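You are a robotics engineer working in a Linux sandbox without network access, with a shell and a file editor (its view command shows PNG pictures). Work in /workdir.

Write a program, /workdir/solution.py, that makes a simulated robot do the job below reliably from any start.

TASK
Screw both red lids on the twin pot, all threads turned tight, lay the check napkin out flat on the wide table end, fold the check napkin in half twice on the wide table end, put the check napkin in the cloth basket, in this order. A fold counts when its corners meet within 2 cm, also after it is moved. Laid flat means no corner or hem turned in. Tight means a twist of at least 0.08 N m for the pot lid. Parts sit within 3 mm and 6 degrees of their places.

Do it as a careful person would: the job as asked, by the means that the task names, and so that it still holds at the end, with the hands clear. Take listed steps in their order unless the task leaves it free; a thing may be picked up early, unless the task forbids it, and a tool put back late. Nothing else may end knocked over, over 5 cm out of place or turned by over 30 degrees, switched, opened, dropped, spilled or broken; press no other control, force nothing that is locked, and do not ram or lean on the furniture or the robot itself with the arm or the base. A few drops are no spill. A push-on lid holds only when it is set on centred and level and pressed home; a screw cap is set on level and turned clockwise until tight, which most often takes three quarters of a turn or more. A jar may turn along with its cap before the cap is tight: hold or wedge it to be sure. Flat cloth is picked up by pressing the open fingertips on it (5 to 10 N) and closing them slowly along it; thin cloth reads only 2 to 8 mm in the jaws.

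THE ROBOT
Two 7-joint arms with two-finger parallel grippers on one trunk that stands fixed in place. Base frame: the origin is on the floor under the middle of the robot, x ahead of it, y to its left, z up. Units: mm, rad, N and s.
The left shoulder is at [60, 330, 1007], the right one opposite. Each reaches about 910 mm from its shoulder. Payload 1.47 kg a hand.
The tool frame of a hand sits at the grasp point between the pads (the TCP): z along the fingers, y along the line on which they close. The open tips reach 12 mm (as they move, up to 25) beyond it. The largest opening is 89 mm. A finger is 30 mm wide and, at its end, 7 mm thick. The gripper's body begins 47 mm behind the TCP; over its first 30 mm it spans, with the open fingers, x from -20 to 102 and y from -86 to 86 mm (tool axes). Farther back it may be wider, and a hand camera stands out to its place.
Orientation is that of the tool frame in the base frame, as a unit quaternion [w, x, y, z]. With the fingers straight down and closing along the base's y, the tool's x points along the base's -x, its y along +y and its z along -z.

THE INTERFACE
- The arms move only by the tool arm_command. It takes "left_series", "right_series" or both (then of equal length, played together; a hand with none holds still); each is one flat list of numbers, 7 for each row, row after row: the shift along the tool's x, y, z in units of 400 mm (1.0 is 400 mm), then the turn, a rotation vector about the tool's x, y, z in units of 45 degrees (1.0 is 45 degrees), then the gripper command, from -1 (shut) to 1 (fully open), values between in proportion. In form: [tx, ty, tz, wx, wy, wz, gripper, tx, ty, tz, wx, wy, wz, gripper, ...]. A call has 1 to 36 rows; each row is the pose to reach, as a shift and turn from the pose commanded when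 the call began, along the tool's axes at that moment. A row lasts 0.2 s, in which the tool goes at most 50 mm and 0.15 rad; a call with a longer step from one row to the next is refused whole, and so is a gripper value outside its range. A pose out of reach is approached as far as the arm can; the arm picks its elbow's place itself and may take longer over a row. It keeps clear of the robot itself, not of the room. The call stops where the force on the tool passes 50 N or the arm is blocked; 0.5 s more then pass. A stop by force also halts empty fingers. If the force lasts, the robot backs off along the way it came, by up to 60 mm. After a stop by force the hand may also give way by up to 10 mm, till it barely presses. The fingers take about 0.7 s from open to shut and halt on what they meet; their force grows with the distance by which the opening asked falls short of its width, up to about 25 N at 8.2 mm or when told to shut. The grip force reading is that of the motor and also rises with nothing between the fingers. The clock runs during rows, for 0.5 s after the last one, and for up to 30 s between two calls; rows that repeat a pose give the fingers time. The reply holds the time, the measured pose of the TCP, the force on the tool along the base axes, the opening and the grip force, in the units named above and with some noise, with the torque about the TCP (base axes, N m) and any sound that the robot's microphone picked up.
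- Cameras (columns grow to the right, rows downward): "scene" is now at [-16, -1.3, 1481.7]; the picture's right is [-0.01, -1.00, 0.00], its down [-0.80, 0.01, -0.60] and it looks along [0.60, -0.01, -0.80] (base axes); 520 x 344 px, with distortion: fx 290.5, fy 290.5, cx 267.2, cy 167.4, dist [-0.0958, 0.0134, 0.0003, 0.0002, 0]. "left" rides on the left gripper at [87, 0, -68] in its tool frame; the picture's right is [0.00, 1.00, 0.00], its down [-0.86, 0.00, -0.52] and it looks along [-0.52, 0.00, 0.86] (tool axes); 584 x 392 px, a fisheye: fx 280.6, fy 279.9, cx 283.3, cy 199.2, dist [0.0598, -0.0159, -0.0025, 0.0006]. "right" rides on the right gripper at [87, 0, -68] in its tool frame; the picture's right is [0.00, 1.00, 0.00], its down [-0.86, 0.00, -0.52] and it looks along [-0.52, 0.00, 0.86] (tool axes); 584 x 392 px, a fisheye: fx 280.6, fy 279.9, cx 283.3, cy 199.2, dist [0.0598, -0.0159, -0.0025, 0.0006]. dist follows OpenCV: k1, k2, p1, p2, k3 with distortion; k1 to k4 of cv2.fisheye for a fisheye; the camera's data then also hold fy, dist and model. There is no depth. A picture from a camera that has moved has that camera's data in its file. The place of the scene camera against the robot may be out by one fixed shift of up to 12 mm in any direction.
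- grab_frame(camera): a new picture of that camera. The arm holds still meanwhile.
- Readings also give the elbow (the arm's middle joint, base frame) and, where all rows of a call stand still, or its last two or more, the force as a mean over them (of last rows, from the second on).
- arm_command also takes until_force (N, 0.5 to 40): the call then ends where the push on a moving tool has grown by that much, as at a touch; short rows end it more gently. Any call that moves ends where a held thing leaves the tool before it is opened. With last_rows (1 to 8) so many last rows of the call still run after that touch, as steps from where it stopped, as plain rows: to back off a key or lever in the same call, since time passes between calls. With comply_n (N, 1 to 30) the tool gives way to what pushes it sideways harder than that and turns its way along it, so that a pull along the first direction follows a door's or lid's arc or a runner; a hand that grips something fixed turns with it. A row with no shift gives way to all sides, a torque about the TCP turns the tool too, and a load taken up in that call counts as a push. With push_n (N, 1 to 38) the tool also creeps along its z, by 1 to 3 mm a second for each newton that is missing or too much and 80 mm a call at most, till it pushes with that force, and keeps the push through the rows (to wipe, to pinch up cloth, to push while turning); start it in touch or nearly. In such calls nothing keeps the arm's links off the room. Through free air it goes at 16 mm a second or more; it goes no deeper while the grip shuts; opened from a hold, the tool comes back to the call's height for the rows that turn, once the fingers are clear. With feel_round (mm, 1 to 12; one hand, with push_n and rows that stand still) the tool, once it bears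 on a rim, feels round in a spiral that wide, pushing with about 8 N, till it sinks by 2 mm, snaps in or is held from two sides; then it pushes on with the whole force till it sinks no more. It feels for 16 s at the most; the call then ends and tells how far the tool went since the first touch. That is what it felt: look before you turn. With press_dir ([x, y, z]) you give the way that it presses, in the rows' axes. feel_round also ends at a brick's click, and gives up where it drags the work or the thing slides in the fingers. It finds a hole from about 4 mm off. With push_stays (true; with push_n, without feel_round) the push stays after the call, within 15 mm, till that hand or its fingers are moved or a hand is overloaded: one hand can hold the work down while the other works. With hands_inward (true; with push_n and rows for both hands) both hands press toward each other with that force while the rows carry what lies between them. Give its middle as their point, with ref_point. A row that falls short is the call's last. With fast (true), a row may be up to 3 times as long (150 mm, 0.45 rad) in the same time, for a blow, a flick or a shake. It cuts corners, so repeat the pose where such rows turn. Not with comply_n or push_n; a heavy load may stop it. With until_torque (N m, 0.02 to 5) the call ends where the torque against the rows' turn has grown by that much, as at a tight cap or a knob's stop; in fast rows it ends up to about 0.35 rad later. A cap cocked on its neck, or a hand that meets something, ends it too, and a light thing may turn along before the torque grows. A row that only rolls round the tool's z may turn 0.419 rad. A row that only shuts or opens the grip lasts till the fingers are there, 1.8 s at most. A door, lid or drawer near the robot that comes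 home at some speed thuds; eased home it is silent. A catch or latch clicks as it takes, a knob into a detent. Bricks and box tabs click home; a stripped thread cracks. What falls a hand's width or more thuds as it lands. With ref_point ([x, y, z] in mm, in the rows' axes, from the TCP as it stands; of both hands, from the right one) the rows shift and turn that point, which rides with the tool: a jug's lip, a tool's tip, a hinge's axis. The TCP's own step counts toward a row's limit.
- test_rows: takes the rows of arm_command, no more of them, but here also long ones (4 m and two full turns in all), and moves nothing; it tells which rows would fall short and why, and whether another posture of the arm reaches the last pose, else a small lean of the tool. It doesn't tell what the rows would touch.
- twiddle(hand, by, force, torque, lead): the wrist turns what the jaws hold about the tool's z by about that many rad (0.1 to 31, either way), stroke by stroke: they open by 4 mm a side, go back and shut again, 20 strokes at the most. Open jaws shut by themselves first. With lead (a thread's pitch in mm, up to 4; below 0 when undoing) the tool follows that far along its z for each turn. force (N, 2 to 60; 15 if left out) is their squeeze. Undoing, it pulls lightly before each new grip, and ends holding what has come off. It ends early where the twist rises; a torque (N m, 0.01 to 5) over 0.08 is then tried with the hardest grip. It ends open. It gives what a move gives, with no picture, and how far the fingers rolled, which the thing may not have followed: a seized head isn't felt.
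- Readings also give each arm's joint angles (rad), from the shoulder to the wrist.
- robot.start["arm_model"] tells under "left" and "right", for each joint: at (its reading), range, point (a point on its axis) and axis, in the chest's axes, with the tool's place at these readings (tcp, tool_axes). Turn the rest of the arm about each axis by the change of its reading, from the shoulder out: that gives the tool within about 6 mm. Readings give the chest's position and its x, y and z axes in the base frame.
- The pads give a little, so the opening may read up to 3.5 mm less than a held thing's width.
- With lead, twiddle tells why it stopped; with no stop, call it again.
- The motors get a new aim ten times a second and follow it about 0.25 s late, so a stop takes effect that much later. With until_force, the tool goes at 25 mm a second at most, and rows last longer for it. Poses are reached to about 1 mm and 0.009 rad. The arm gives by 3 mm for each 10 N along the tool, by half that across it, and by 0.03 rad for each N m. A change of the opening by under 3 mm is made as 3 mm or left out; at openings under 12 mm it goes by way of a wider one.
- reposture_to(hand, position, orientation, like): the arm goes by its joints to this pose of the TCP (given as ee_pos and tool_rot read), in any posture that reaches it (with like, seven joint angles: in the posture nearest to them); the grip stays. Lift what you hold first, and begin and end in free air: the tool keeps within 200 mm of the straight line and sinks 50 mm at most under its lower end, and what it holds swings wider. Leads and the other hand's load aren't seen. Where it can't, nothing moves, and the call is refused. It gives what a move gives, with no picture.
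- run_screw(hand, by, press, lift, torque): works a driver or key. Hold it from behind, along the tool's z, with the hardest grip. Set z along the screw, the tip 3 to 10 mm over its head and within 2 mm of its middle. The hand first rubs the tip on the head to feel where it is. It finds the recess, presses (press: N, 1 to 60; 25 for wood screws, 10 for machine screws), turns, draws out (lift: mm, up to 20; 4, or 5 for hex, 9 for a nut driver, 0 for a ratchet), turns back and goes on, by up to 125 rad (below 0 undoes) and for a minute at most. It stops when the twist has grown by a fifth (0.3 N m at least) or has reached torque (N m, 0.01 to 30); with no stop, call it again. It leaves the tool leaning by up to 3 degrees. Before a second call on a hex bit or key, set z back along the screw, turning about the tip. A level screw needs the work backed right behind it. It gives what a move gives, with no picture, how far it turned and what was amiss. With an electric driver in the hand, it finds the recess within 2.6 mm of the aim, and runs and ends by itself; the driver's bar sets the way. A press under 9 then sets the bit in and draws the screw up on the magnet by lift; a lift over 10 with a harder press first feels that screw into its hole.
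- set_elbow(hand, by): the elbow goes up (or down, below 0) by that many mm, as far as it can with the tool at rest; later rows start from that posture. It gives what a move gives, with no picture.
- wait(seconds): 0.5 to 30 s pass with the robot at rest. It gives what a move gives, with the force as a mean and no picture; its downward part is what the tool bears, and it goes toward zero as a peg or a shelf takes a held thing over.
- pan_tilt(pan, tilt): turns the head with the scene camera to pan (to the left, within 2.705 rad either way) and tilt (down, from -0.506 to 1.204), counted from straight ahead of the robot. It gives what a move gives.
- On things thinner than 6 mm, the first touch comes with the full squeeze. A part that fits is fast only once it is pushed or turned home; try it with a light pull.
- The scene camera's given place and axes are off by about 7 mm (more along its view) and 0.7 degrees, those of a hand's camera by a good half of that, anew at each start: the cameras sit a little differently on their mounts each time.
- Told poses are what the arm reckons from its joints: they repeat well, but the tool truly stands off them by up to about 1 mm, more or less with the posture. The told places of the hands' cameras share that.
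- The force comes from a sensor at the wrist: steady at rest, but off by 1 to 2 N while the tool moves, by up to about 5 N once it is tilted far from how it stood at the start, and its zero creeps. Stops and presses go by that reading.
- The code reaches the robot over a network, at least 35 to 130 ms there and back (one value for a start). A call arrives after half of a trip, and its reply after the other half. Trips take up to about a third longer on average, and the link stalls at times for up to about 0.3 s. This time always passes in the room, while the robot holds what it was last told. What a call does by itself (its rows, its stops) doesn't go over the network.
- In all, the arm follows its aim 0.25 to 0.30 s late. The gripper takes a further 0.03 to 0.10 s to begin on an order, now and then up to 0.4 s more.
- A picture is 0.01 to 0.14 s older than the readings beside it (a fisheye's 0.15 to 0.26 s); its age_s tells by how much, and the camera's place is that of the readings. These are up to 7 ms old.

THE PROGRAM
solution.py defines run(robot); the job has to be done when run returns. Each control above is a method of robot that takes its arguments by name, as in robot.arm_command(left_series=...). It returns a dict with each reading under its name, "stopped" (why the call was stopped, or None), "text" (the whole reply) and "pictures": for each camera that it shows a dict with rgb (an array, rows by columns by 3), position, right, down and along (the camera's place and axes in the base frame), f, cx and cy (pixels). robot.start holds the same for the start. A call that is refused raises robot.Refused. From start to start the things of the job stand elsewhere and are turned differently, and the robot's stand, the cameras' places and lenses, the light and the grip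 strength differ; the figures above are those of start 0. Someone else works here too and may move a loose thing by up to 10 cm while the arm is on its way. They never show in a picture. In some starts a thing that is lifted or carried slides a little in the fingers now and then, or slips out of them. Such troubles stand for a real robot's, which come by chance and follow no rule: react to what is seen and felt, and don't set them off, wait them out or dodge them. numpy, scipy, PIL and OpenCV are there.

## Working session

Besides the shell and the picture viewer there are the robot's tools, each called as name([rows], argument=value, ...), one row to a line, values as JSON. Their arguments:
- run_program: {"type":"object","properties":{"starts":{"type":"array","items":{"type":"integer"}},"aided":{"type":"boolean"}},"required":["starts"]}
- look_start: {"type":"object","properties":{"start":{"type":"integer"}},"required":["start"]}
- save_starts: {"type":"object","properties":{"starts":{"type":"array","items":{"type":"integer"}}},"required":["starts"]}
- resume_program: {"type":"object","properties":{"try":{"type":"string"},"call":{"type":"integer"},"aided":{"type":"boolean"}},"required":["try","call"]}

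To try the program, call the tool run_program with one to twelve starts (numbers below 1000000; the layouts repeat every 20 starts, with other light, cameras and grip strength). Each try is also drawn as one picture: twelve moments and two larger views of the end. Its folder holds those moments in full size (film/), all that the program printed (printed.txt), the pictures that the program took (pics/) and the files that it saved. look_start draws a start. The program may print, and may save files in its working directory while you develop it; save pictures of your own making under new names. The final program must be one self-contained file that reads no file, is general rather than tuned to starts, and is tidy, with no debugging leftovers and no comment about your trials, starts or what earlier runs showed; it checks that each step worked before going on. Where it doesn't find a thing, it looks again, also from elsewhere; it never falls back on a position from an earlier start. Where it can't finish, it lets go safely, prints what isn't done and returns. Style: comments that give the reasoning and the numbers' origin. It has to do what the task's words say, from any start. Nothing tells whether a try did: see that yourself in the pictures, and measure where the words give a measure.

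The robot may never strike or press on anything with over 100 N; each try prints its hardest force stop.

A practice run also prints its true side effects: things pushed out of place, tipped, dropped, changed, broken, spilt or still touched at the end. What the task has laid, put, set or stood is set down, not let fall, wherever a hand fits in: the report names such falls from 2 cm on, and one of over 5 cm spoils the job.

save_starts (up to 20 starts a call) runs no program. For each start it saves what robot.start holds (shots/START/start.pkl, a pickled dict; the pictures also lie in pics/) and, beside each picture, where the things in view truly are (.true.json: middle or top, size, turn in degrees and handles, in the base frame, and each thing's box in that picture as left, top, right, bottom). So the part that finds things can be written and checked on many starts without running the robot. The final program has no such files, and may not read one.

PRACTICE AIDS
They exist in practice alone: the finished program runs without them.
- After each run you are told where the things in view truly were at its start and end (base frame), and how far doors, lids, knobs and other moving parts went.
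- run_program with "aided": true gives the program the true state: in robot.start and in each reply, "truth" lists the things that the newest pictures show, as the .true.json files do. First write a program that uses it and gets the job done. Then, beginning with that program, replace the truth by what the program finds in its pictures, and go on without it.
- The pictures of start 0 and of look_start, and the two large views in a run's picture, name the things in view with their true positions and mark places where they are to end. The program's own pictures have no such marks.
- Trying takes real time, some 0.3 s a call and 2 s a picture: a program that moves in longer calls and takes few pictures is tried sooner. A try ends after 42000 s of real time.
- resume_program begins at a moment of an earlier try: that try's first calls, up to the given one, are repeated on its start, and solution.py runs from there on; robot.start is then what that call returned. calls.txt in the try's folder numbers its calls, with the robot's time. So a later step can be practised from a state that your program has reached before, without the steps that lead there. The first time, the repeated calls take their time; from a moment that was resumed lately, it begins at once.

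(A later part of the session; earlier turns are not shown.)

```bash
cd /workdir; cat src/60_spread.py
```

```text
# ---------------------------------------------------------------- holding the napkin

AHEAD, LEFTWARD = np.array([1.0, 0.0]), np.array([0.0, 1.0])
ANY_WAY = heading(np.arange(0, 180, 15))
HELD = 0.7          # the jaws read 1.6 or more with cloth between them, and 0 without


def overview(body, layout):
    """The napkin from high over the gap, or from other sides if need be; the layout is renewed too."""
    centre = layout.spot(TABLE_DEPTH / 2)
    for hand, height, lean in (("right", 420, 20), ("left", 440, 20), ("right", 520, 28)):
        with suppress(Setback):
            view = body.look_at(hand, above(layout.spot(120), 0), height, lean=lean, alone=True)
            # A napkin that lies on the tray or in the basket may hide them; they then keep their places.
            with suppress(Setback):
                layout.survey(view, centre, (260, 560))
            return Napkin(Plan(view, layout.spot(8 + 210), (210, 520)))    # from just behind the front edge on
    raise Setback("the napkin is nowhere in view")


def close_look(body, hand, place, alone=False):
    """The napkin round that place, from straight above so that raised cloth isn't seen displaced."""
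    return Napkin(Plan(body.look_at(hand, above(place, 0), 260, lean=12, alone=alone), place, 170))


def two_views(body, near, height, lean, floor=0.0):
    """The napkin near that place, seen with the camera turned toward the robot and away from it.

    A hand camera's tilt shifts what it sees by up to 10 mm; in the mean of the two views that cancels."""
    hand = "left" if near[1] > 60 else "right"
    back = np.clip(180 - 170 * SIDE[hand], *(arm_bearing(hand, near) + np.array([15, 345])))
    views = [body.look_at(hand, above(near, 0), height, *how, alone=True) for how in ((180, lean), (back, 0))]
    return [Napkin(without_floor(Plan(view, near, (220, 330), TABLE_Z + floor + 2))) for view in views]


def mean_corners(views):
    return np.mean([napkin.corners() for napkin in views], 0)


def check_held(body, *hands):
    if any(body.opening(hand) < HELD for hand in hands):
        raise Setback("the napkin is not in the fingers")


def touch_down(body, poses):
    """Bring the fingertips down to just over the cloth; from the basket's height on, by feel."""
    def at(pose, height):
        return pose.shifted([0, 0, height - drawn_back(pose.opening)])

    body.move({hand: [leaning(hand, at(pose, 100)), at(pose, BASKET_HEIGHT + 10)] for hand, pose in poses.items()}, rows=2)
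    if body.move({hand: [at(pose, 6)] for hand, pose in poses.items()}, step=5, until_force=8):
        raise Setback("a finger landed on something")


def pinch(body, poses, force=6):
    """Press the open fingertips on the cloth and close them slowly along it."""
    touch_down(body, poses)
    level = {hand: replace(pose, tip=np.array([*pose.tip[:2], body.pose(hand).tip[2]])) for hand, pose in poses.items()}
    # Slowly is under 5 mm a row, 25 mm a second.
    openings = [PINCH] * 5 + list(np.linspace(PINCH, 0, 8))
    body.move({hand: [replace(pose, opening=opening) for opening in openings] for hand, pose in level.items()}, push_n=force)
    # Friction may hold the jaws ajar till they are off the table; each newton has bent the arm by 0.8 mm.
    body.move({hand: [body.pose(hand).shifted([0, 0, 3 + 0.8 * force])] for hand in poses}, rows=3)
    check_held(body, *poses)


def carried(body, hand, place, height, yaw=None):
    """The hand with its fingertips there, upright or leaning ahead as far as reach demands."""
    pose = replace(body.pose(hand), tip=above(place, height), lean=(0.0, 0.0))
    return leaning(hand, pose if yaw is None else replace(pose, yaw=yaw), AHEAD)


def carry_both(body, layout, span, stations, yaws=None, aside=0.0, **how):
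    """Take both hands, span apart, through stations of (distance behind the front edge, height)."""
    body.move({hand: [carried(body, hand, layout.spot(behind, aside + side * span / 2), height, (yaws or {}).get(hand))
                      for behind, height in stations] for hand, side in SIDE.items()}, **how)
    check_held(body, *SIDE)


def hand_span(body):
    return distance(body.pose("left").tip, body.pose("right").tip)


def let_go(body, *hands, away=(0.0, 0.0)):
    """Open just enough to free the pleat, and rise off it."""
    body.grip(hands, PINCH + 14)
    body.move({hand: [leaning(hand, body.pose(hand).shifted([*away, 60]))] for hand in hands}, step=25)


def part_hands(body, *hands):
    """Hands that stand close move sideways first, or their cameras would meet as they turn."""
    if hands and hand_span(body) < 260:
        body.move({hand: [leaning(hand, body.pose(hand).shifted([0, 260 / len(hands) * SIDE[hand], 50]))] for hand in hands})


def put_down(body, layout):
    """Lay what is held on the middle of the table, and clear the hands away."""
    holding = [hand for hand in SIDE if body.asked[hand] == 0 and body.opening(hand) >= HELD]
    empty = [hand for hand in SIDE if hand not in holding]
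    if empty:
        let_go(body, *empty)
        part_hands(body, *empty)
        body.park(*empty)
    if holding:
        poses = {hand: body.pose(hand) for hand in holding}
        middle = np.mean([pose.tip for pose in poses.values()], 0)
        narrow = min(1.0, (layout.gap - 160) / hand_span(body))
        # Hands that stand close keep the lean that holds their wrists apart.
        close = hand_span(body) < 130
        body.move({hand: [leaning(hand, Pose(above(layout.spot(170) + narrow * (pose.tip - middle)[:2], height),
                                             pose.yaw, np.multiply(close, pose.lean)), AHEAD)
                          for height in (max(middle[2] - TABLE_Z, 70), 20)] for hand, pose in poses.items()}, step=25)
        let_go(body, *holding)
        part_hands(body, *holding)


def recover(body, layout, setback):
    """Say what went wrong and free the hands; a stop on the way leaves them less far to go."""
    print("napkin:", setback)
    for _ in range(3):
        with suppress(Setback):
            return put_down(body, layout)


# ---------------------------------------------------------------- spreading the napkin

NEAR_HEM = 25.0     # where the spread napkin begins, behind the table's front edge
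OVERHANG = 8.0      # the hem then hangs 50 mm over the edge; at 90 its weight would draw the napkin off
# Joint angles that hold a hand level with the elbow up. Left to itself it may swing 300 mm out to the side.
LEVEL_POSTURE = (0.5, 0.1, -0.5, 2.7, 2.0, 1.6, -2.8)


def hang(body, layout, behind, height, yaws=None):
    """Hang the napkin taut between the hands; returns how far apart they then are."""
    poses = {hand: body.pose(hand) for hand in SIDE}
    # Unless told otherwise the hands turn as the line between them does, so that the cloth isn't twisted.
    turn = 90 - bearing(poses["left"].tip - poses["right"].tip)
    yaws = {hand: np.clip(pose.yaw + turn, 70, 290) for hand, pose in poses.items()} | (yaws or {})
    carry_both(body, layout, hand_span(body) - 10, [(150, max(height, 220)), (behind, height)], yaws, step=35)
    carry_both(body, layout, DIAGONAL, [(behind, height)], step=5, until_force=1.5)
    return hand_span(body)


def pinch_tip(body, layout, hand, near, choose, closings, yaw=None):
    """Pinch the tip that choose picks from a close look near that place.

    With one fingertip on more layers than the other a pinch fails; it is then tried another way."""
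    for attempt in range(3):
        napkin = close_look(body, hand, near)
        near = choose(napkin)
        pose = napkin.pinch_near(layout, hand, near, closings, yaw, margin=2 + 4 * attempt)
        with suppress(Setback):
            return pinch(body, {hand: pose})
        let_go(body, hand)
        closings = heading(pose.yaw + np.arange(-45, 46, 15))
    raise Setback("the pinch takes no cloth")


def catch_lowest(body, layout, holder):
    """Hang the napkin from one hand, over the table, and shut the other on its lowest corner."""
    free = OTHER[holder]
    place, toward = np.array([max(layout.front + 100, 620), 0.0]), heading(-65 * SIDE[free])

    def level(tip, back, aside=0):
        return Pose(tip + [*aside * across(toward) - back * toward, 0], 180 + bearing(toward), 95 * toward, OPEN)

    held, height = body.pose(holder), 700
    body.move({holder: [leaning(holder, held.shifted([0, 0, 60])),
                        leaning(holder, Pose(above(place, height), np.clip(held.yaw, 120, 240)))],
               free: body.way_to(free, parked(free))}, step=35)
    body.reposture(free, level(above(place, 225), 150, -110 * SIDE[free]), LEVEL_POSTURE)
    for attempt in range(4):
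        views = []
        for aside in (-110, 110):
            body.go(free, level(above(place, 225), 150, aside * SIDE[free]), rest=3)
            views.append(body.look(free))
        corner, miss = lowest_corner(views, place, toward)
        check_held(body, holder)
        if corner is None:
            height -= 100
        elif miss < 20 + 6 * attempt and distance(corner[:2], place) < 130:
            body.go(free, level(corner + [0, 0, 6], 110), step=35)
            body.go(free, level(corner + [0, 0, 6], -25), step=20)
            body.grip([free], 0, rows=5)
            if body.opening(free) >= HELD:
                return
            body.go(free, level(corner, 150), step=25)
        # Turned, the napkin shows its corners from another side.
        body.go(holder, leaning(holder, Pose(above(place, max(height, 500)), (180, 110, 250, 180)[attempt])))
    raise Setback("the hanging napkin's corner can't be caught")


def swap_to_flap(body, layout):
    """Lay the stretched diagonal down, and move one hand on to the corner of the upper half.

    The halves hang together. Drawn over the front edge, their corners come last and lie out flat."""
    span = min(hand_span(body) - 40, layout.gap - 45)
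    carry_both(body, layout, span, [(-15, 290), (-15, 170), (215, 60), (275, BASKET_HEIGHT + 7)], aside=10, step=25, rest=2)
    flaps = Napkin(Plan(View(body.picture("scene")), layout.spot(150), (190, 290)))
    grips = {hand: body.pose(hand).tip[:2] for hand in SIDE}
    middle = np.mean(list(grips.values()), 0)

    def flap_corner(napkin, hand):
        """On that hand's side, the point with the longest way round from grip to grip."""
        points = napkin.outline[SIDE[hand] * (napkin.outline[:, 1] - middle[1]) > 15]
        if not len(points):
            raise Setback("the halves don't lie out")
        return points[sum(np.linalg.norm(points - grip, axis=1) for grip in grips.values()).argmax()]

    corners = {hand: flap_corner(flaps, hand) for hand in SIDE}
    hems = {hand: unit(grips[OTHER[hand]] - corner) for hand, corner in corners.items()}
    hand = upper_half(flaps, np.mean(list(corners.values()), 0) + 85 * AHEAD)
    let_go(body, hand)
    pinch_tip(body, layout, hand, corners[hand], lambda napkin: flap_corner(napkin, hand),
              heading(bearing(hems[hand]) + np.array([90, 80, 100, 70, 110])), bearing(hems[hand]))
    return hand


def upper_half(flaps, overlap):
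    """Where the halves overlap, the checks run along the upper one's long hem, 30 degrees off the fold."""
    return max(SIDE, key=lambda hand: flaps.stripes(overlap, heading(-62 * SIDE[hand])))


def hangs_open(body):
    """Whether the head sees the whole napkin hang between the hands, with nothing slung over the hem."""
    axes = wall_axes(AHEAD)
    centre = axes @ (np.mean([body.pose(hand).tip for hand in SIDE], 0) - [0, 0, SHORT / 2])
    wall = Plan(View(body.picture("scene")).turned(axes), centre, (190, 260), centre[2])
    return Napkin(wall).area > 0.75 * LONG * SHORT


def take_long_hem(body, layout, napkin):
    """From a pinch at a tip of the heap, end with the napkin hanging open by a long hem.

    What hangs lowest is always a corner, and from a corner it is the opposite one."""
    # Of a napkin that lies folded, the far right corner is a loose one.
    tip = napkin.corners()[2] if napkin.corner_gaps().max() < 15 else napkin.tips()[0]
    holder = "left" if tip[1] > layout.spot(0)[1] else "right"
    body.park(OTHER[holder])
    pinch_tip(body, layout, holder, tip, lambda seen: min(seen.tips(), key=lambda place: distance(place, tip)), ANY_WAY)
    for _ in range(4):
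        catch_lowest(body, layout, holder)
        holder = OTHER[holder]
        # A caught corner leaves the jaws on the camera's side, which so must face the other hand.
        # Each grip lies 15 to 35 mm in from its corner.
        if hang(body, layout, 150, 400, {hand: 180 - 90 * side for hand, side in SIDE.items()}) > DIAGONAL - 60:
            holder = swap_to_flap(body, layout)
            span = hang(body, layout, 260, SHORT + 20, {OTHER[holder]: 180 + 90 * SIDE[holder]})
            if LONG - 90 < span < LONG + 10 and hangs_open(body):
                return
        body.grip([OTHER[holder]], OPEN)
    raise Setback("found no long hem")


def take_near_hem(body, layout, napkin):
    """Pinch the two near corners of a napkin that is spread already."""
    ends = dict(zip(("left", "right"), napkin.corners()))
    along = unit(ends["left"] - ends["right"])
    square = heading(bearing(across(along)) + np.array([0, -10, 10]))
    pinch(body, {hand: napkin.pinch_near(layout, hand, end, square, 180 + 90 * SIDE[hand]) for hand, end in ends.items()})
    hang(body, layout, 260, SHORT + 20)


def lay_back(body, layout):
    """Draw the hanging napkin toward the robot, till the pinched hem can hang over the front edge."""
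    span = hand_span(body) - 6
    carry_both(body, layout, span, [(315, SHORT + 5)], step=35, rest=2)
    carry_both(body, layout, span, [(255, 228), (195, 195), (40, 60), (-OVERHANG, 20)], step=22)
    let_go(body, *SIDE, away=(-10, 0))


def draw_out(body, layout, napkin):
    """Press near the far corners and slide them to their places; the near hem trails over the edge."""
    far = dict(zip(("right", "left"), napkin.corners()[2:]))
    along = unit(far["left"] - far["right"])
    half = min(distance(*far.values()) + 24, LONG + 8) / 2
    ends = {hand: pinch_pose(layout, hand, layout.spot(NEAR_HEM + SHORT - 24, side * (half - 60)), LEFTWARD, yaw=180)
            for hand, side in SIDE.items()}
    starts = {hand: replace(end, tip=np.array([*far[hand] - 60 * SIDE[hand] * along + 24 * across(along), end.tip[2]]))
              for hand, end in ends.items()}
    touch_down(body, starts)
    slide(body, {hand: (ends[hand].tip - starts[hand].tip)[:2] for hand in SIDE})


def slide(body, shifts):
    """Press the fingertips on the cloth under them and slide it over the table, which has less friction."""
    body.move({hand: [body.pose(hand), body.pose(hand).shifted([*shift, 0])] for hand, shift in shifts.items()},
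              rows=5, step=8, push_n=5.5)
    body.move({hand: [leaning(hand, body.pose(hand).shifted([0, 0, 50]))] for hand in shifts}, step=25)


def is_flat(napkin):
    """A hem turned in is a strip of 20 mm or more, and so is the gap at a corner turned in."""
    misfit = np.abs(side_lengths(napkin.corners()) - [LONG, SHORT, LONG, SHORT])
    return napkin.area > 0.96 * LONG * SHORT and misfit.max() < 15 and napkin.corner_gaps().max() < 15


def corner_press(layout, hand, place, inward):
    """The shut hand with the lowest part of its fingertips on that place, or as near as leaves room to slide.

    If they can, the fingertips lie along a creased tip's ridge, and so press both of its ends."""
    for by, closing in product((0, 5, 10, 15), (unit(inward), LEFTWARD, AHEAD)):
        with suppress(Setback):
            spot = place + by * inward * LEFTWARD
            lean = pinch_pose(layout, hand, spot, closing, 0, 180).lean
            pose = pinch_pose(layout, hand, spot + 12 * lean / max(np.hypot(*lean), 10), closing, 0, 180)
            if layout.has_room(pose.shifted([*-6 * inward, 0])):
                return pose
    raise Setback("no room to press a corner")


# A corner's tip may keep a crease, 10 mm in from it. By how the tip points, this is the way of the
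# finger that flattens it: (distance from the long hem, from the short hem, height) at each station.
# A tip that points down props up a tent. Its ridge is rolled inward over the tip, from right over the
# hem, since a hem that the finger leaves behind turns under. A tip that points up is swept outward.
STROKES = {"down": ((-1, 7, 11), (10, 7, 7.5), (15, 7, 3)),
           "up": ((26, 26, 3), (16, 16, 3), (6, 6, 3)),
           "flat": ((23, 23, 6), (23, 23, 4), (23, 23, 3))}


def iron(body, layout, corners, curls, ends, by):
    """Press two opposite corners flat, and slide them apart so that the hems shift by that much."""
    # The first 2.5 mm at each end only take up slack; so does the way back from a tent, 12 mm.
    stretch = by / 1.5 + 2.5 * all(curls[index] != "down" for index in ends.values())
    paths, shifts = {}, {}
    for hand, index in ends.items():
        inward = np.sign(corners.mean(0) - corners[index])
        stroke = np.multiply(STROKES[curls[index]], [*inward, 1])
        press = corner_press(layout, hand, corners[index] + stroke[-1, :2], inward)
        paths[hand] = [press.shifted(station - [*stroke[-1, :2], 0]) for station in stroke]
        shifts[hand] = stretch * unit(corners[index] - corners.mean(0)) - 12 * (curls[index] == "down") * inward * AHEAD
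    touch_down(body, {hand: path[0].shifted([0, 0, -6]) for hand, path in paths.items()})
    body.move({hand: path[1:] for hand, path in paths.items()}, rows=3)
    slide(body, shifts)


def curl(views, corners, index, before):
    """How a corner's tip points, as seen from across the napkin and from over it; before is its last stroke.

    A tent is 21 to 29 wide from across. A tip that stands up leans away from that camera and so looks
    sharp, but from above it is over 19 wide or leaves 100 square mm bare."""
    facing, over = views if index < 2 else views[::-1]
    widths = facing.bluntness(corners[index]), over.bluntness(corners[index])
    if before in ("down", "up"):
        # One that stays blunt after a stroke needs the other one.
        return "flat" if max(widths) < 21 else {"down": "up", "up": "down"}[before]
    if widths[0] > 20.5:
        return "down"
    return "up" if widths[1] > 19 or before is None and over.corner_lacks()[index] > 90 else "flat"


def smooth(body, layout, middle):
    """Make the open napkin square and its corners flat, and return them.

    The weave keeps some shear from hanging by a diagonal. By as much the first fold's layers would lie
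    apart, and from 4 mm on a pinch loses the lower one. A curled tip would turn in as its hem lands."""
    diagonals, curls = [{"left": 0, "right": 2}, {"left": 3, "right": 1}], [None] * 4
    for attempt, limit in enumerate((2, 2, 2.5, 2.5, 3, np.inf)):
        views = two_views(body, middle, 410, 0)
        corners, shear = mean_corners(views), np.mean([napkin.shear() for napkin in views])
        curls = [curl(views, corners, index, curls[index]) if attempt < 4 else "flat" for index in range(4)]
        # A round tip leaves up to 200 square mm bare, a corner that is turned in 290 or more.
        lacks = np.mean([napkin.corner_lacks() for napkin in views], 0)
        if any(lack > 240 and way == "flat" for lack, way in zip(lacks, curls)):
            raise Setback("a corner is turned in")
        longer, shorter = diagonals if shear > 0 else diagonals[::-1]
        strokes = [(ends, by) for ends, by in ((longer, 0), (shorter, abs(shear)))
                   if by > limit or any(curls[index] != "flat" for index in ends.values())]
        if not strokes:
            return corners
        for ends, by in strokes:
            iron(body, layout, corners, curls, ends, by)


def spread(body, layout):
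    """Work from any heap to a napkin that lies flat and square, and return its corners."""
    take, draws, untried = None, 0, True
    for _ in range(24):
        try:
            napkin = overview(body, layout)
            corners = napkin.corners()
            if draws and corners[2:, 0].min() < layout.front + NEAR_HEM + SHORT - 14:
                draws -= 1
                draw_out(body, layout, napkin)
            elif untried and is_flat(napkin) and corners[:, 0].min() > layout.front + 10:
                untried = False
                return smooth(body, layout, napkin.middle)
            else:
                # A napkin that is nearly open is only laid again; if that didn't do, it is hung out anew.
                take = take_near_hem if napkin.area > 0.85 * LONG * SHORT and take is not take_near_hem else take_long_hem
                take(body, layout, napkin)
                lay_back(body, layout)
                draws, untried = 2, True
        except Setback as setback:
            recover(body, layout, setback)
            draws = 0
    raise Setback("the napkin doesn't come to lie flat")
```

```bash
cd /workdir; cat src/50_napvision.py; cat dev/f2.py; python3 dev/f2.py 109; python3 dev/f2.py 108
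```

```text
# ---------------------------------------------------------------- seeing the napkin

PINCH = 32.0    # opening before a pinch: it gathers a pleat half as high


class Napkin:
    """The napkin's outline as one view shows it."""

    def __init__(self, plan):
        self.plan, self.mask = plan, cloth_mask(plan)
        self.area = self.plan.area(self.mask)
        if self.area < 50 * 50:
            raise Setback("the napkin is not in view")
        contour = max(cv2.findContours(self.mask.astype(np.uint8), cv2.RETR_EXTERNAL, cv2.CHAIN_APPROX_NONE)[0], key=len)
        self.outline = self.plan.xy[contour[:, 0, 1], contour[:, 0, 0]]
        self.middle = self.plan.xy[self.mask].mean(0)

    def extreme(self, direction):
        return self.outline[(self.outline @ direction).argmax()]

    def tips(self):
        """The outline's pointed places, sharpest first: a free corner has a quarter of cloth round it."""
        share = self.plan.at(self.plan.mean(self.mask | ~self.plan.seen, np.ones_like(self.mask), 7), self.outline)
        found = []
        for index in np.argsort(share):
            if (not found or share[index] < 0.42) and all(distance(self.outline[index], other) > 45 for other in found):
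                found.append(self.outline[index])
        return found

    def corners(self):
        """Where the outline's four straight sides meet: near left, near right, far right, far left."""
        box = cv2.boxPoints(cv2.minAreaRect(self.outline.astype(np.float32))).astype(float)
        box = box[np.argsort([-bearing(corner - box.mean(0)) % 360 for corner in box])][[2, 1, 0, 3]]
        ways = np.array([unit(way) for way in np.roll(box, -1, 0) - box])
        nearest = np.argmin([np.abs((self.outline - start) @ across(way)) for start, way in zip(box, ways)], 0)
        lines = []
        for index, (start, way, length) in enumerate(zip(box, ways, side_lengths(box))):
            # The corners themselves may be round or curled, so a side's ends are left out.
            side = self.outline[(nearest == index) & (np.abs((self.outline - start) @ way / length - 0.5) < 0.42)]
            if len(side) < 20:
                return box
            line = cv2.fitLine(side.astype(np.float32), cv2.DIST_HUBER, 1.0, 0.01, 0.01).ravel()
            lines.append([*across(line[:2]), across(line[:2]) @ line[2:]])
        pairs = np.stack([np.roll(lines, 1, 0), lines], 1)
        return np.linalg.solve(pairs[..., :2], pairs[..., 2:])[..., 0]

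    def wave(self, place, direction):
        """The checks' swing along that direction round that place; its phase tells where white lies."""
        plan = self.plan
        # A window of about one check's radius tells directions some 10 degrees apart.
        cloth = plan.shrunk(self.mask & plan.seen, 4)
        swing = np.exp(-((plan.xy - place) ** 2).sum(-1) / (2 * 24 ** 2)) * cloth * (plan.blueness - plan.mean(plan.blueness, cloth, 12))
        return (swing * np.exp(2j * np.pi * (plan.xy - place) @ direction / CHECK)).sum()

    def stripes(self, place, direction):
        """How strongly the checks round that place repeat along and across that direction."""
        return sum(abs(self.wave(place, way)) ** 2 for way in (direction, across(direction)))

    def to_middle(self, place, along):
        """How far along from a place within 6 mm of it the uppermost layer's middle line runs."""
        white = np.angle(self.wave(place, along)) / (2 * np.pi) * CHECK
        return min(white + np.array([MIDDLE_OFF_WHITE, -MIDDLE_OFF_WHITE]), key=abs)

    def to_edge(self, place, outward):
        """How far outward from a place near it the outline runs."""
        ahead, aside = np.array([outward, across(outward)]) @ (self.outline - place).T
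        ahead = ahead[(np.abs(aside) < 12) & (np.abs(ahead) < 45)]
        if not len(ahead):
            raise Setback("the napkin's edge isn't where it was")
        return float(np.median(ahead))

    def shear(self):
        """How far to the left of the far hem's middle the near hem's lies, by the open napkin's checks."""
        corners = self.corners()
        along = lengthwise(corners)
        waves = np.array([self.wave(corners.mean(0) + by * across(along), along) for by in (-115, 0, 115)])
        # Cut off by the hems, the outer windows are centred only 218 apart.
        return np.angle(waves[1:] / waves[:-1]).sum() / (2 * np.pi) * CHECK * SHORT / 218

    def corner_gaps(self):
        """How far the cloth stays from each of its corners."""
        return np.linalg.norm(self.outline - self.corners()[:, None], axis=2).min(1)

    def corner_lacks(self):
        """How much area between its straight sides the cloth leaves bare near each corner."""
        plan, corners = self.plan, self.corners()
        bare = plan.xy[plan.shrunk(plan.inside(corners), 1.5) & plan.seen & ~self.mask]
        return (np.linalg.norm(bare - corners[:, None], axis=2) < 45).sum(1) * plan.cell ** 2

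    def bluntness(self, corner):
        """The outline's width 3 mm in from its end at that corner; blur makes it 10 for a sharp one."""
        outward = unit(np.sign(corner - self.middle))
        reach = self.outline @ outward
        return np.ptp(self.outline[reach > reach.max() - 3] @ across(outward))

    def pinch_near(self, layout, hand, goal, closings, yaw=None, margin=2):
        """The pinch nearest to goal, along one of these directions, with both fingertips wholly on cloth."""
        places = goal + np.moveaxis(np.mgrid[-70:71:2, -70:71:2], 0, -1).reshape(-1, 2)
        places = places[np.argsort(np.linalg.norm(places - goal, axis=1))]
        cloth, options = self.plan.shrunk(self.mask, margin), []
        for closing in closings:
            pads = np.array([side * (PINCH / 2 + depth) * closing + width * across(closing) for side in (1, -1)
                             for depth in (0, FINGER_THICKNESS) for width in np.linspace(-0.5, 0.5, 5) * FINGER_WIDTH])
            fits = places[self.plan.at(cloth, places[:, None] + pads).min(1) > 0.5]
            for place in np.concatenate([fits[:20], fits[20::25]]):
                with suppress(Setback):
                    pose = pinch_pose(layout, hand, place, closing, yaw=yaw)
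                    # A leaning finger holds with its corner only: 3 degrees count as a millimetre.
                    options.append((distance(place, goal) + np.hypot(*pose.lean) / 3, pose))
                    break
        if not options:
            raise Setback("no place to pinch the napkin")
        return min(options, key=lambda option: option[0])[1]


def side_lengths(corners):
    """Of the near, right, far and left side."""
    return np.linalg.norm(corners - np.roll(corners, -1, 0), axis=1)


def lengthwise(corners):
    """The direction from the right side's middle to the left one's."""
    near_left, near_right, far_right, far_left = corners
    return unit(near_left + far_left - near_right - far_right)


def lowest_corner(views, place, toward):
    """Where the sight lines to the lowest yellow of the napkin that hangs over that place meet.

    Also returns by how much they miss each other: two low corners may each be lowest in one view."""
    axes = wall_axes(toward)
    # From 215 mm up, the sight lines pass over the basket and all else that is tan.
    centre, sights = axes @ above(place, 335), []
    for view in views:
        plan = Plan(view.turned(axes), centre, (120, 200), centre[2])
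        yellow = plan.opened(pale(plan) & (plan.blueness < -0.35) & (plan.redness > -0.05), 4)
        points = plan.xy[yellow & best_patch(plan.closed(yellow, 22), yellow)]
        if len(points) < 200:
            return None, np.inf
        lowest = points[points[:, 0] < points[:, 0].min() + 5].mean(0)
        sights.append(unit(np.array([*lowest, centre[2]]) @ axes - view.place))
    apart = views[1].place - views[0].place
    lengths = np.linalg.lstsq(np.transpose([sights[0], -sights[1]]), apart, rcond=None)[0]
    ends = [view.place + length * sight for view, length, sight in zip(views, lengths, sights)]
    return np.mean(ends, 0), distance(*ends)


def pinch_pose(layout, hand, place, closing, opening=PINCH, yaw=None):
    """The hand on the table at that place, turned near that yaw or else with its camera to the left.

    Both fingertips must touch, so the hand may lean only about the line on which they close."""
    turn = arm_bearing(hand, place)
    outward = across(closing) * np.sign(across(closing) @ heading(turn))
    first = jaw_yaw(closing, 225 + turn if yaw is None else yaw)
    for yaw in (first, first - 180, first + 180):
        for lean in range(0, 46, 2):
            pose = Pose(above(place, FINGER_WIDTH / 2 * np.sin(np.radians(lean))), yaw, lean * outward, opening)
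            if within_reach(hand, pose):
                if 10 < yaw - turn < 350 and layout.has_room(pose):
                    return pose
                break
    raise Setback("no room or reach for a pinch")
import sys,re,glob,numpy as np
for f in sorted(glob.glob(f'/workdir/runs/{sys.argv[1]}*/log.txt')):
    L=open(f).read().split('\n')
    for i,l in enumerate(L):
        if l.startswith('>> fold_crosswise'):
            M=[x for x in L[i:i+26] if x.startswith('#') and ' t=' in x]
            k=[j for j,x in enumerate(M) if 'push_n' in x]
            if not k: print(f.split('/')[-2],'no pinch'); continue
            k=k[0]
            def C(x): return np.array(eval(re.search(r'\| (\[\[.*\]\])',x)[1]))
            def P(x): return {h:np.array(eval(p)) for h,p in re.findall(r'([LR])(\[[-\d.,]*\]) y',x)}
            c0=C(M[k-1]); p0=P(M[k-1]); p1=P(M[k]); far=max(p0,key=lambda h:p0[h][0]); near='L' if far=='R' else 'R'
            ops=lambda x:'/'.join(re.findall(r' op([\d.]+)',x))
            lo,up=(c0[:2],c0[2:]) if c0[1,2]<=c0[2,2] or 1 else (c0[2:],c0[:2])
            nxt=[x for x in L[i:i+40] if x.startswith('TRUE') or x.startswith('PRINT')][0]
            err=max(eval(re.search(r'\]\] (\[.*?\])',nxt)[1])) if nxt.startswith('TRUE') else nxt[6:40]
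            M=M+M[-1:]*2; h=C(M[k+2]); g=C(M[k])-c0
            print(f.split('/')[-2][-3:],L[i-1][4:] if L[i-1].startswith('VAR') else '',far,'in(01,23)',(np.array([c0[:2,0].mean(),c0[2:,0].mean()])-p0[far][0]).round(1),'mid',(np.array([c0[:2,1].mean(),c0[2:,1].mean()])-p0[far][1]).round(1),'slide',(p1[far]-p0[far])[:2].round(1),'gath',g[:,1].tolist(),'op',ops(M[k]),ops(M[k+1]),ops(M[k+2]),'hangdx',int(h[2:,0].mean()-h[:2,0].mean()),'dz',int(h[2:,2].mean()-h[:2,2].mean()),'err',err,[x.split()[-1] for x in L[i:i+40] if x.startswith('MEAS')][:1])
196  L in(01,23) [ 8.9 10.9] mid [-3.3 -3.8] slide [ 6.2 -2.6] gath [-19, 15, 15, -19] op 2.4/2.4 2.1/2.4 2.1/2.4 hangdx 12 dz 0 err napkin: the far hand holds the upp []
196  L in(01,23) [9.8 9.8] mid [-0.5 -2. ] slide [ 6.1 -1.4] gath [-16, 15, 16, -17] op 4.5/4.5 2.7/3.6 2.7/3.6 hangdx 4 dz 3 err 21.7 ['7.9']
197  L in(01,23) [ 9.4 11.4] mid [-2.4 -2.4] slide [ 7.3 -4.1] gath [-19, 12, 12, -19] op 3.2/3.6 2.9/3.6 2.9/3.6 hangdx 5 dz 3 err 11.5 ['9.4']
198  L in(01,23) [9.5 8.5] mid [1.5 1. ] slide [ 7.6 -3.1] gath [-21, 13, 13, -21] op 2.7/3.1 2.7/2.7 2.7/2.7 hangdx 3 dz 4 err 5.8 ['7.3']
199  L in(01,23) [0.6 0.1] mid [5. 1.] slide [ 8.1 -1.7] gath [-18, 12, 13, -18] op 3.8/3.5 2.1/3.1 2.1/3.1 hangdx 0 dz 1 err napkin: the far hand holds the upp []
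199  L in(01,23) [0.1 2.6] mid [-0.8  1.2] slide [ 7.3 -0.5] gath [14, -15, -16, 16] op 4.9/3.5 1.8/3.1 1.8/3.1 hangdx -1 dz -2 err napkin: the far hand holds the upp []
200  L in(01,23) [8.8 9.8] mid [-2. -3.] slide [ 7.9 -5. ] gath [-20, 11, 12, -20] op 3.2/4.1 2.7/3.6 2.7/3.6 hangdx 4 dz 3 err 8.6 ['4.0']
201  R in(01,23) [8.6 8.1] mid [1.7 0.2] slide [9.6 4.6] gath [-12, 20, 19, -13] op 4.1/4.4 1.9/3.0 3.0/1.9 hangdx 0 dz 0 err napkin: the far hand holds the upp []
201  R in(01,23) [7.3 8.3] mid [0.6 0.1] slide [9.2 2.4] gath [-12, 21, 20, -13] op 5.2/3.7 1.9/3.3 3.3/1.9 hangdx 1 dz 0 err napkin: the far hand holds the upp []
201  R in(01,23) [9.4 8.9] mid [1.1 0.1] slide [10.5 -0.4] gath [-14, 16, 16, -15] op 3.7/4.1 2.2/4.1 4.1/2.2 hangdx -1 dz 5 err napkin: the far hand holds the upp []
201  R in(01,23) [7.5 8.5] mid [2. 1.] slide [8.8 2.3] gath [-14, 19, 19, -13] op 3.3/2.2 3.0/1.9 3.0/1.9 hangdx 3 dz 6 err 11.7 ['8.8']
202  L in(01,23) [6.6 8.1] mid [-2.1 -0.1] slide [ 6.9 -4. ] gath [-19, 11, 10, -19] op 4.4/3.6 2.0/3.6 45.6/46.4 hangdx 0 dz 1 err napkin: stopped in row 12 (left ha []
202  L in(01,23) [6.7 8.7] mid [1.4 0.9] slide [ 6.7 -0.2] gath [-17, 13, 14, -16] op 5.2/6.4 2.3/2.3 2.3/2.3 hangdx 2 dz 3 err 8.8 ['4.9']
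207  L in(01,23) [8.2 6.7] mid [ 1.1 -4.4] slide [ 9.1 -3.4] gath [-20, 11, 13, -20] op 3.1/3.6 1.9/3.1 1.9/3.1 hangdx 6 dz 2 err napkin: the far hand holds the upp []
207  L in(01,23) [8.1 5.1] mid [2.3 1.3] slide [ 8.3 -4.5] gath [-20, 10, 10, -19] op 4.3/4.0 2.9/3.6 2.9/3.6 hangdx -2 dz -2 err 22.6 ['5.9']
209  L in(01,23) [7. 9.] mid [-1.2 -1.2] slide [ 6.6 -4.6] gath [-20, 11, 12, -20] op 2.5/3.6 2.5/2.5 2.5/2.5 hangdx 5 dz 3 err 29.4 ['34.2']
209  L in(01,23) [6.8 8.3] mid [-2.1 -1.1] slide [8.8 1. ] gath [-14, 16, 18, -15] op 2.1/4.0 2.1/3.2 2.1/3.2 hangdx 5 dz 3 err napkin: the far hand holds the upp []
211  L in(01,23) [8.2 9.2] mid [-0.8  1.2] slide [ 9.2 -1.3] gath [-17, 14, 16, -17] op 5.2/3.6 2.4/3.6 2.4/3.6 hangdx 2 dz 3 err 14.3 ['7.6']
213  L in(01,23) [4.4 7.4] mid [-2.3 -0.3] slide [ 7.  -5.2] gath [-20, 11, 11, -20] op 2.8/2.8 2.4/2.4 2.4/2.4 hangdx 3 dz 1 err 8.1 ['2.2']
184  L in(01,23) [8.2 9.2] mid [-2.9 -2.9] slide [ 8.2 -6.2] gath [-20, 10, 9, -20] op 5.2/2.7 2.1/2.3 2.1/2.3 hangdx 0 dz 2 err napkin: the far hand holds the upp []
184  L in(01,23) [8.2 8.2] mid [-1.6 -2.1] slide [ 6.7 -4.2] gath [-20, 11, 13, -19] op 2.3/2.3 2.1/2.3 2.1/2.3 hangdx 0 dz 3 err napkin: the far hand holds the upp []
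185  L in(01,23) [8.8 8.8] mid [-0.3 -1.3] slide [ 7.1 -2.1] gath [-16, 13, 16, -16] op 3.5/4.9 2.7/4.1 2.7/4.1 hangdx 0 dz 0 err 3.7 ['1.7']
186  L in(01,23) [9.8 9.3] mid [ 0.7 -0.8] slide [ 8.5 -2.8] gath [-18, 13, 14, -18] op 4.0/3.6 2.2/3.2 2.2/3.2 hangdx 0 dz 4 err napkin: the far hand holds the upp []
186  L in(01,23) [5.7 9.2] mid [-1.  -0.5] slide [ 9.3 -1.5] gath [-16, 15, 15, -16] op 4.3/3.6 4.3/3.6 4.3/3.6 hangdx 5 dz 5 err 13.2 ['9.9']
187  L in(01,23) [7.  8.5] mid [-0.5 -0.5] slide [ 8.1 -3.1] gath [-18, 13, 13, -18] op 4.4/3.6 3.9/3.1 3.9/3.1 hangdx 6 dz 6 err 14.2 ['6.3']
188  L in(01,23) [9.2 9.2] mid [1.3 1.3] slide [ 6.3 -3.1] gath [-19, 12, 11, -19] op 3.4/2.7 3.0/2.7 3.0/2.7 hangdx 0 dz 2 err 8.1 ['9.2']
189  L in(01,23) [7.  7.5] mid [-0.6 -0.6] slide [ 7.7 -5.1] gath [-20, 11, 11, -21] op 3.6/4.4 2.9/3.1 2.9/3.1 hangdx 0 dz 0 err 6.5 ['3.8']
190  L in(01,23) [6.6 6.1] mid [-1.1  1.4] slide [ 8.3 -4. ] gath [11, -19, -19, 11] op 4.8/4.4 4.8/3.6 4.8/3.6 hangdx -5 dz -5 err 9.0 ['9.3']
191  L in(01,23) [4.5 4.5] mid [-0.5 -0.5] slide [ 7.7 -3.8] gath [-18, 11, 11, -17] op 3.6/2.8 3.2/2.8 3.2/2.8 hangdx -3 dz -4 err 9.4 ['2.6']
192  L in(01,23) [6.7 8.2] mid [-1.8 -1.8] slide [ 6.1 -2.8] gath [-17, 14, 16, -17] op 3.6/4.0 2.9/3.2 2.9/3.2 hangdx 4 dz 3 err 16.0 ['8.5']
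193  L in(01,23) [5.5 1.5] mid [-2.6 -5.1] slide [ 6.3 -4.4] gath [-18, 10, 9, -18] op 5.1/3.2 5.1/2.4 5.1/2.4 hangdx -4 dz 8 err 23.7 ['5.5']
194  L in(01,23) [10.1 11.1] mid [-1. -1.] slide [ 8.1 -1.7] gath [-17, 14, 15, -17] op 4.4/4.4 3.3/3.7 3.0/3.7 hangdx 5 dz 5 err 5.9 ['5.1']
195  L in(01,23) [3.  3.5] mid [2.5 0. ] slide [ 6.5 -2.6] gath [-17, 15, 14, -17] op 3.5/3.5 3.5/3.1 3.5/3.1 hangdx 0 dz 1 err 14.3 ['6.4']
```

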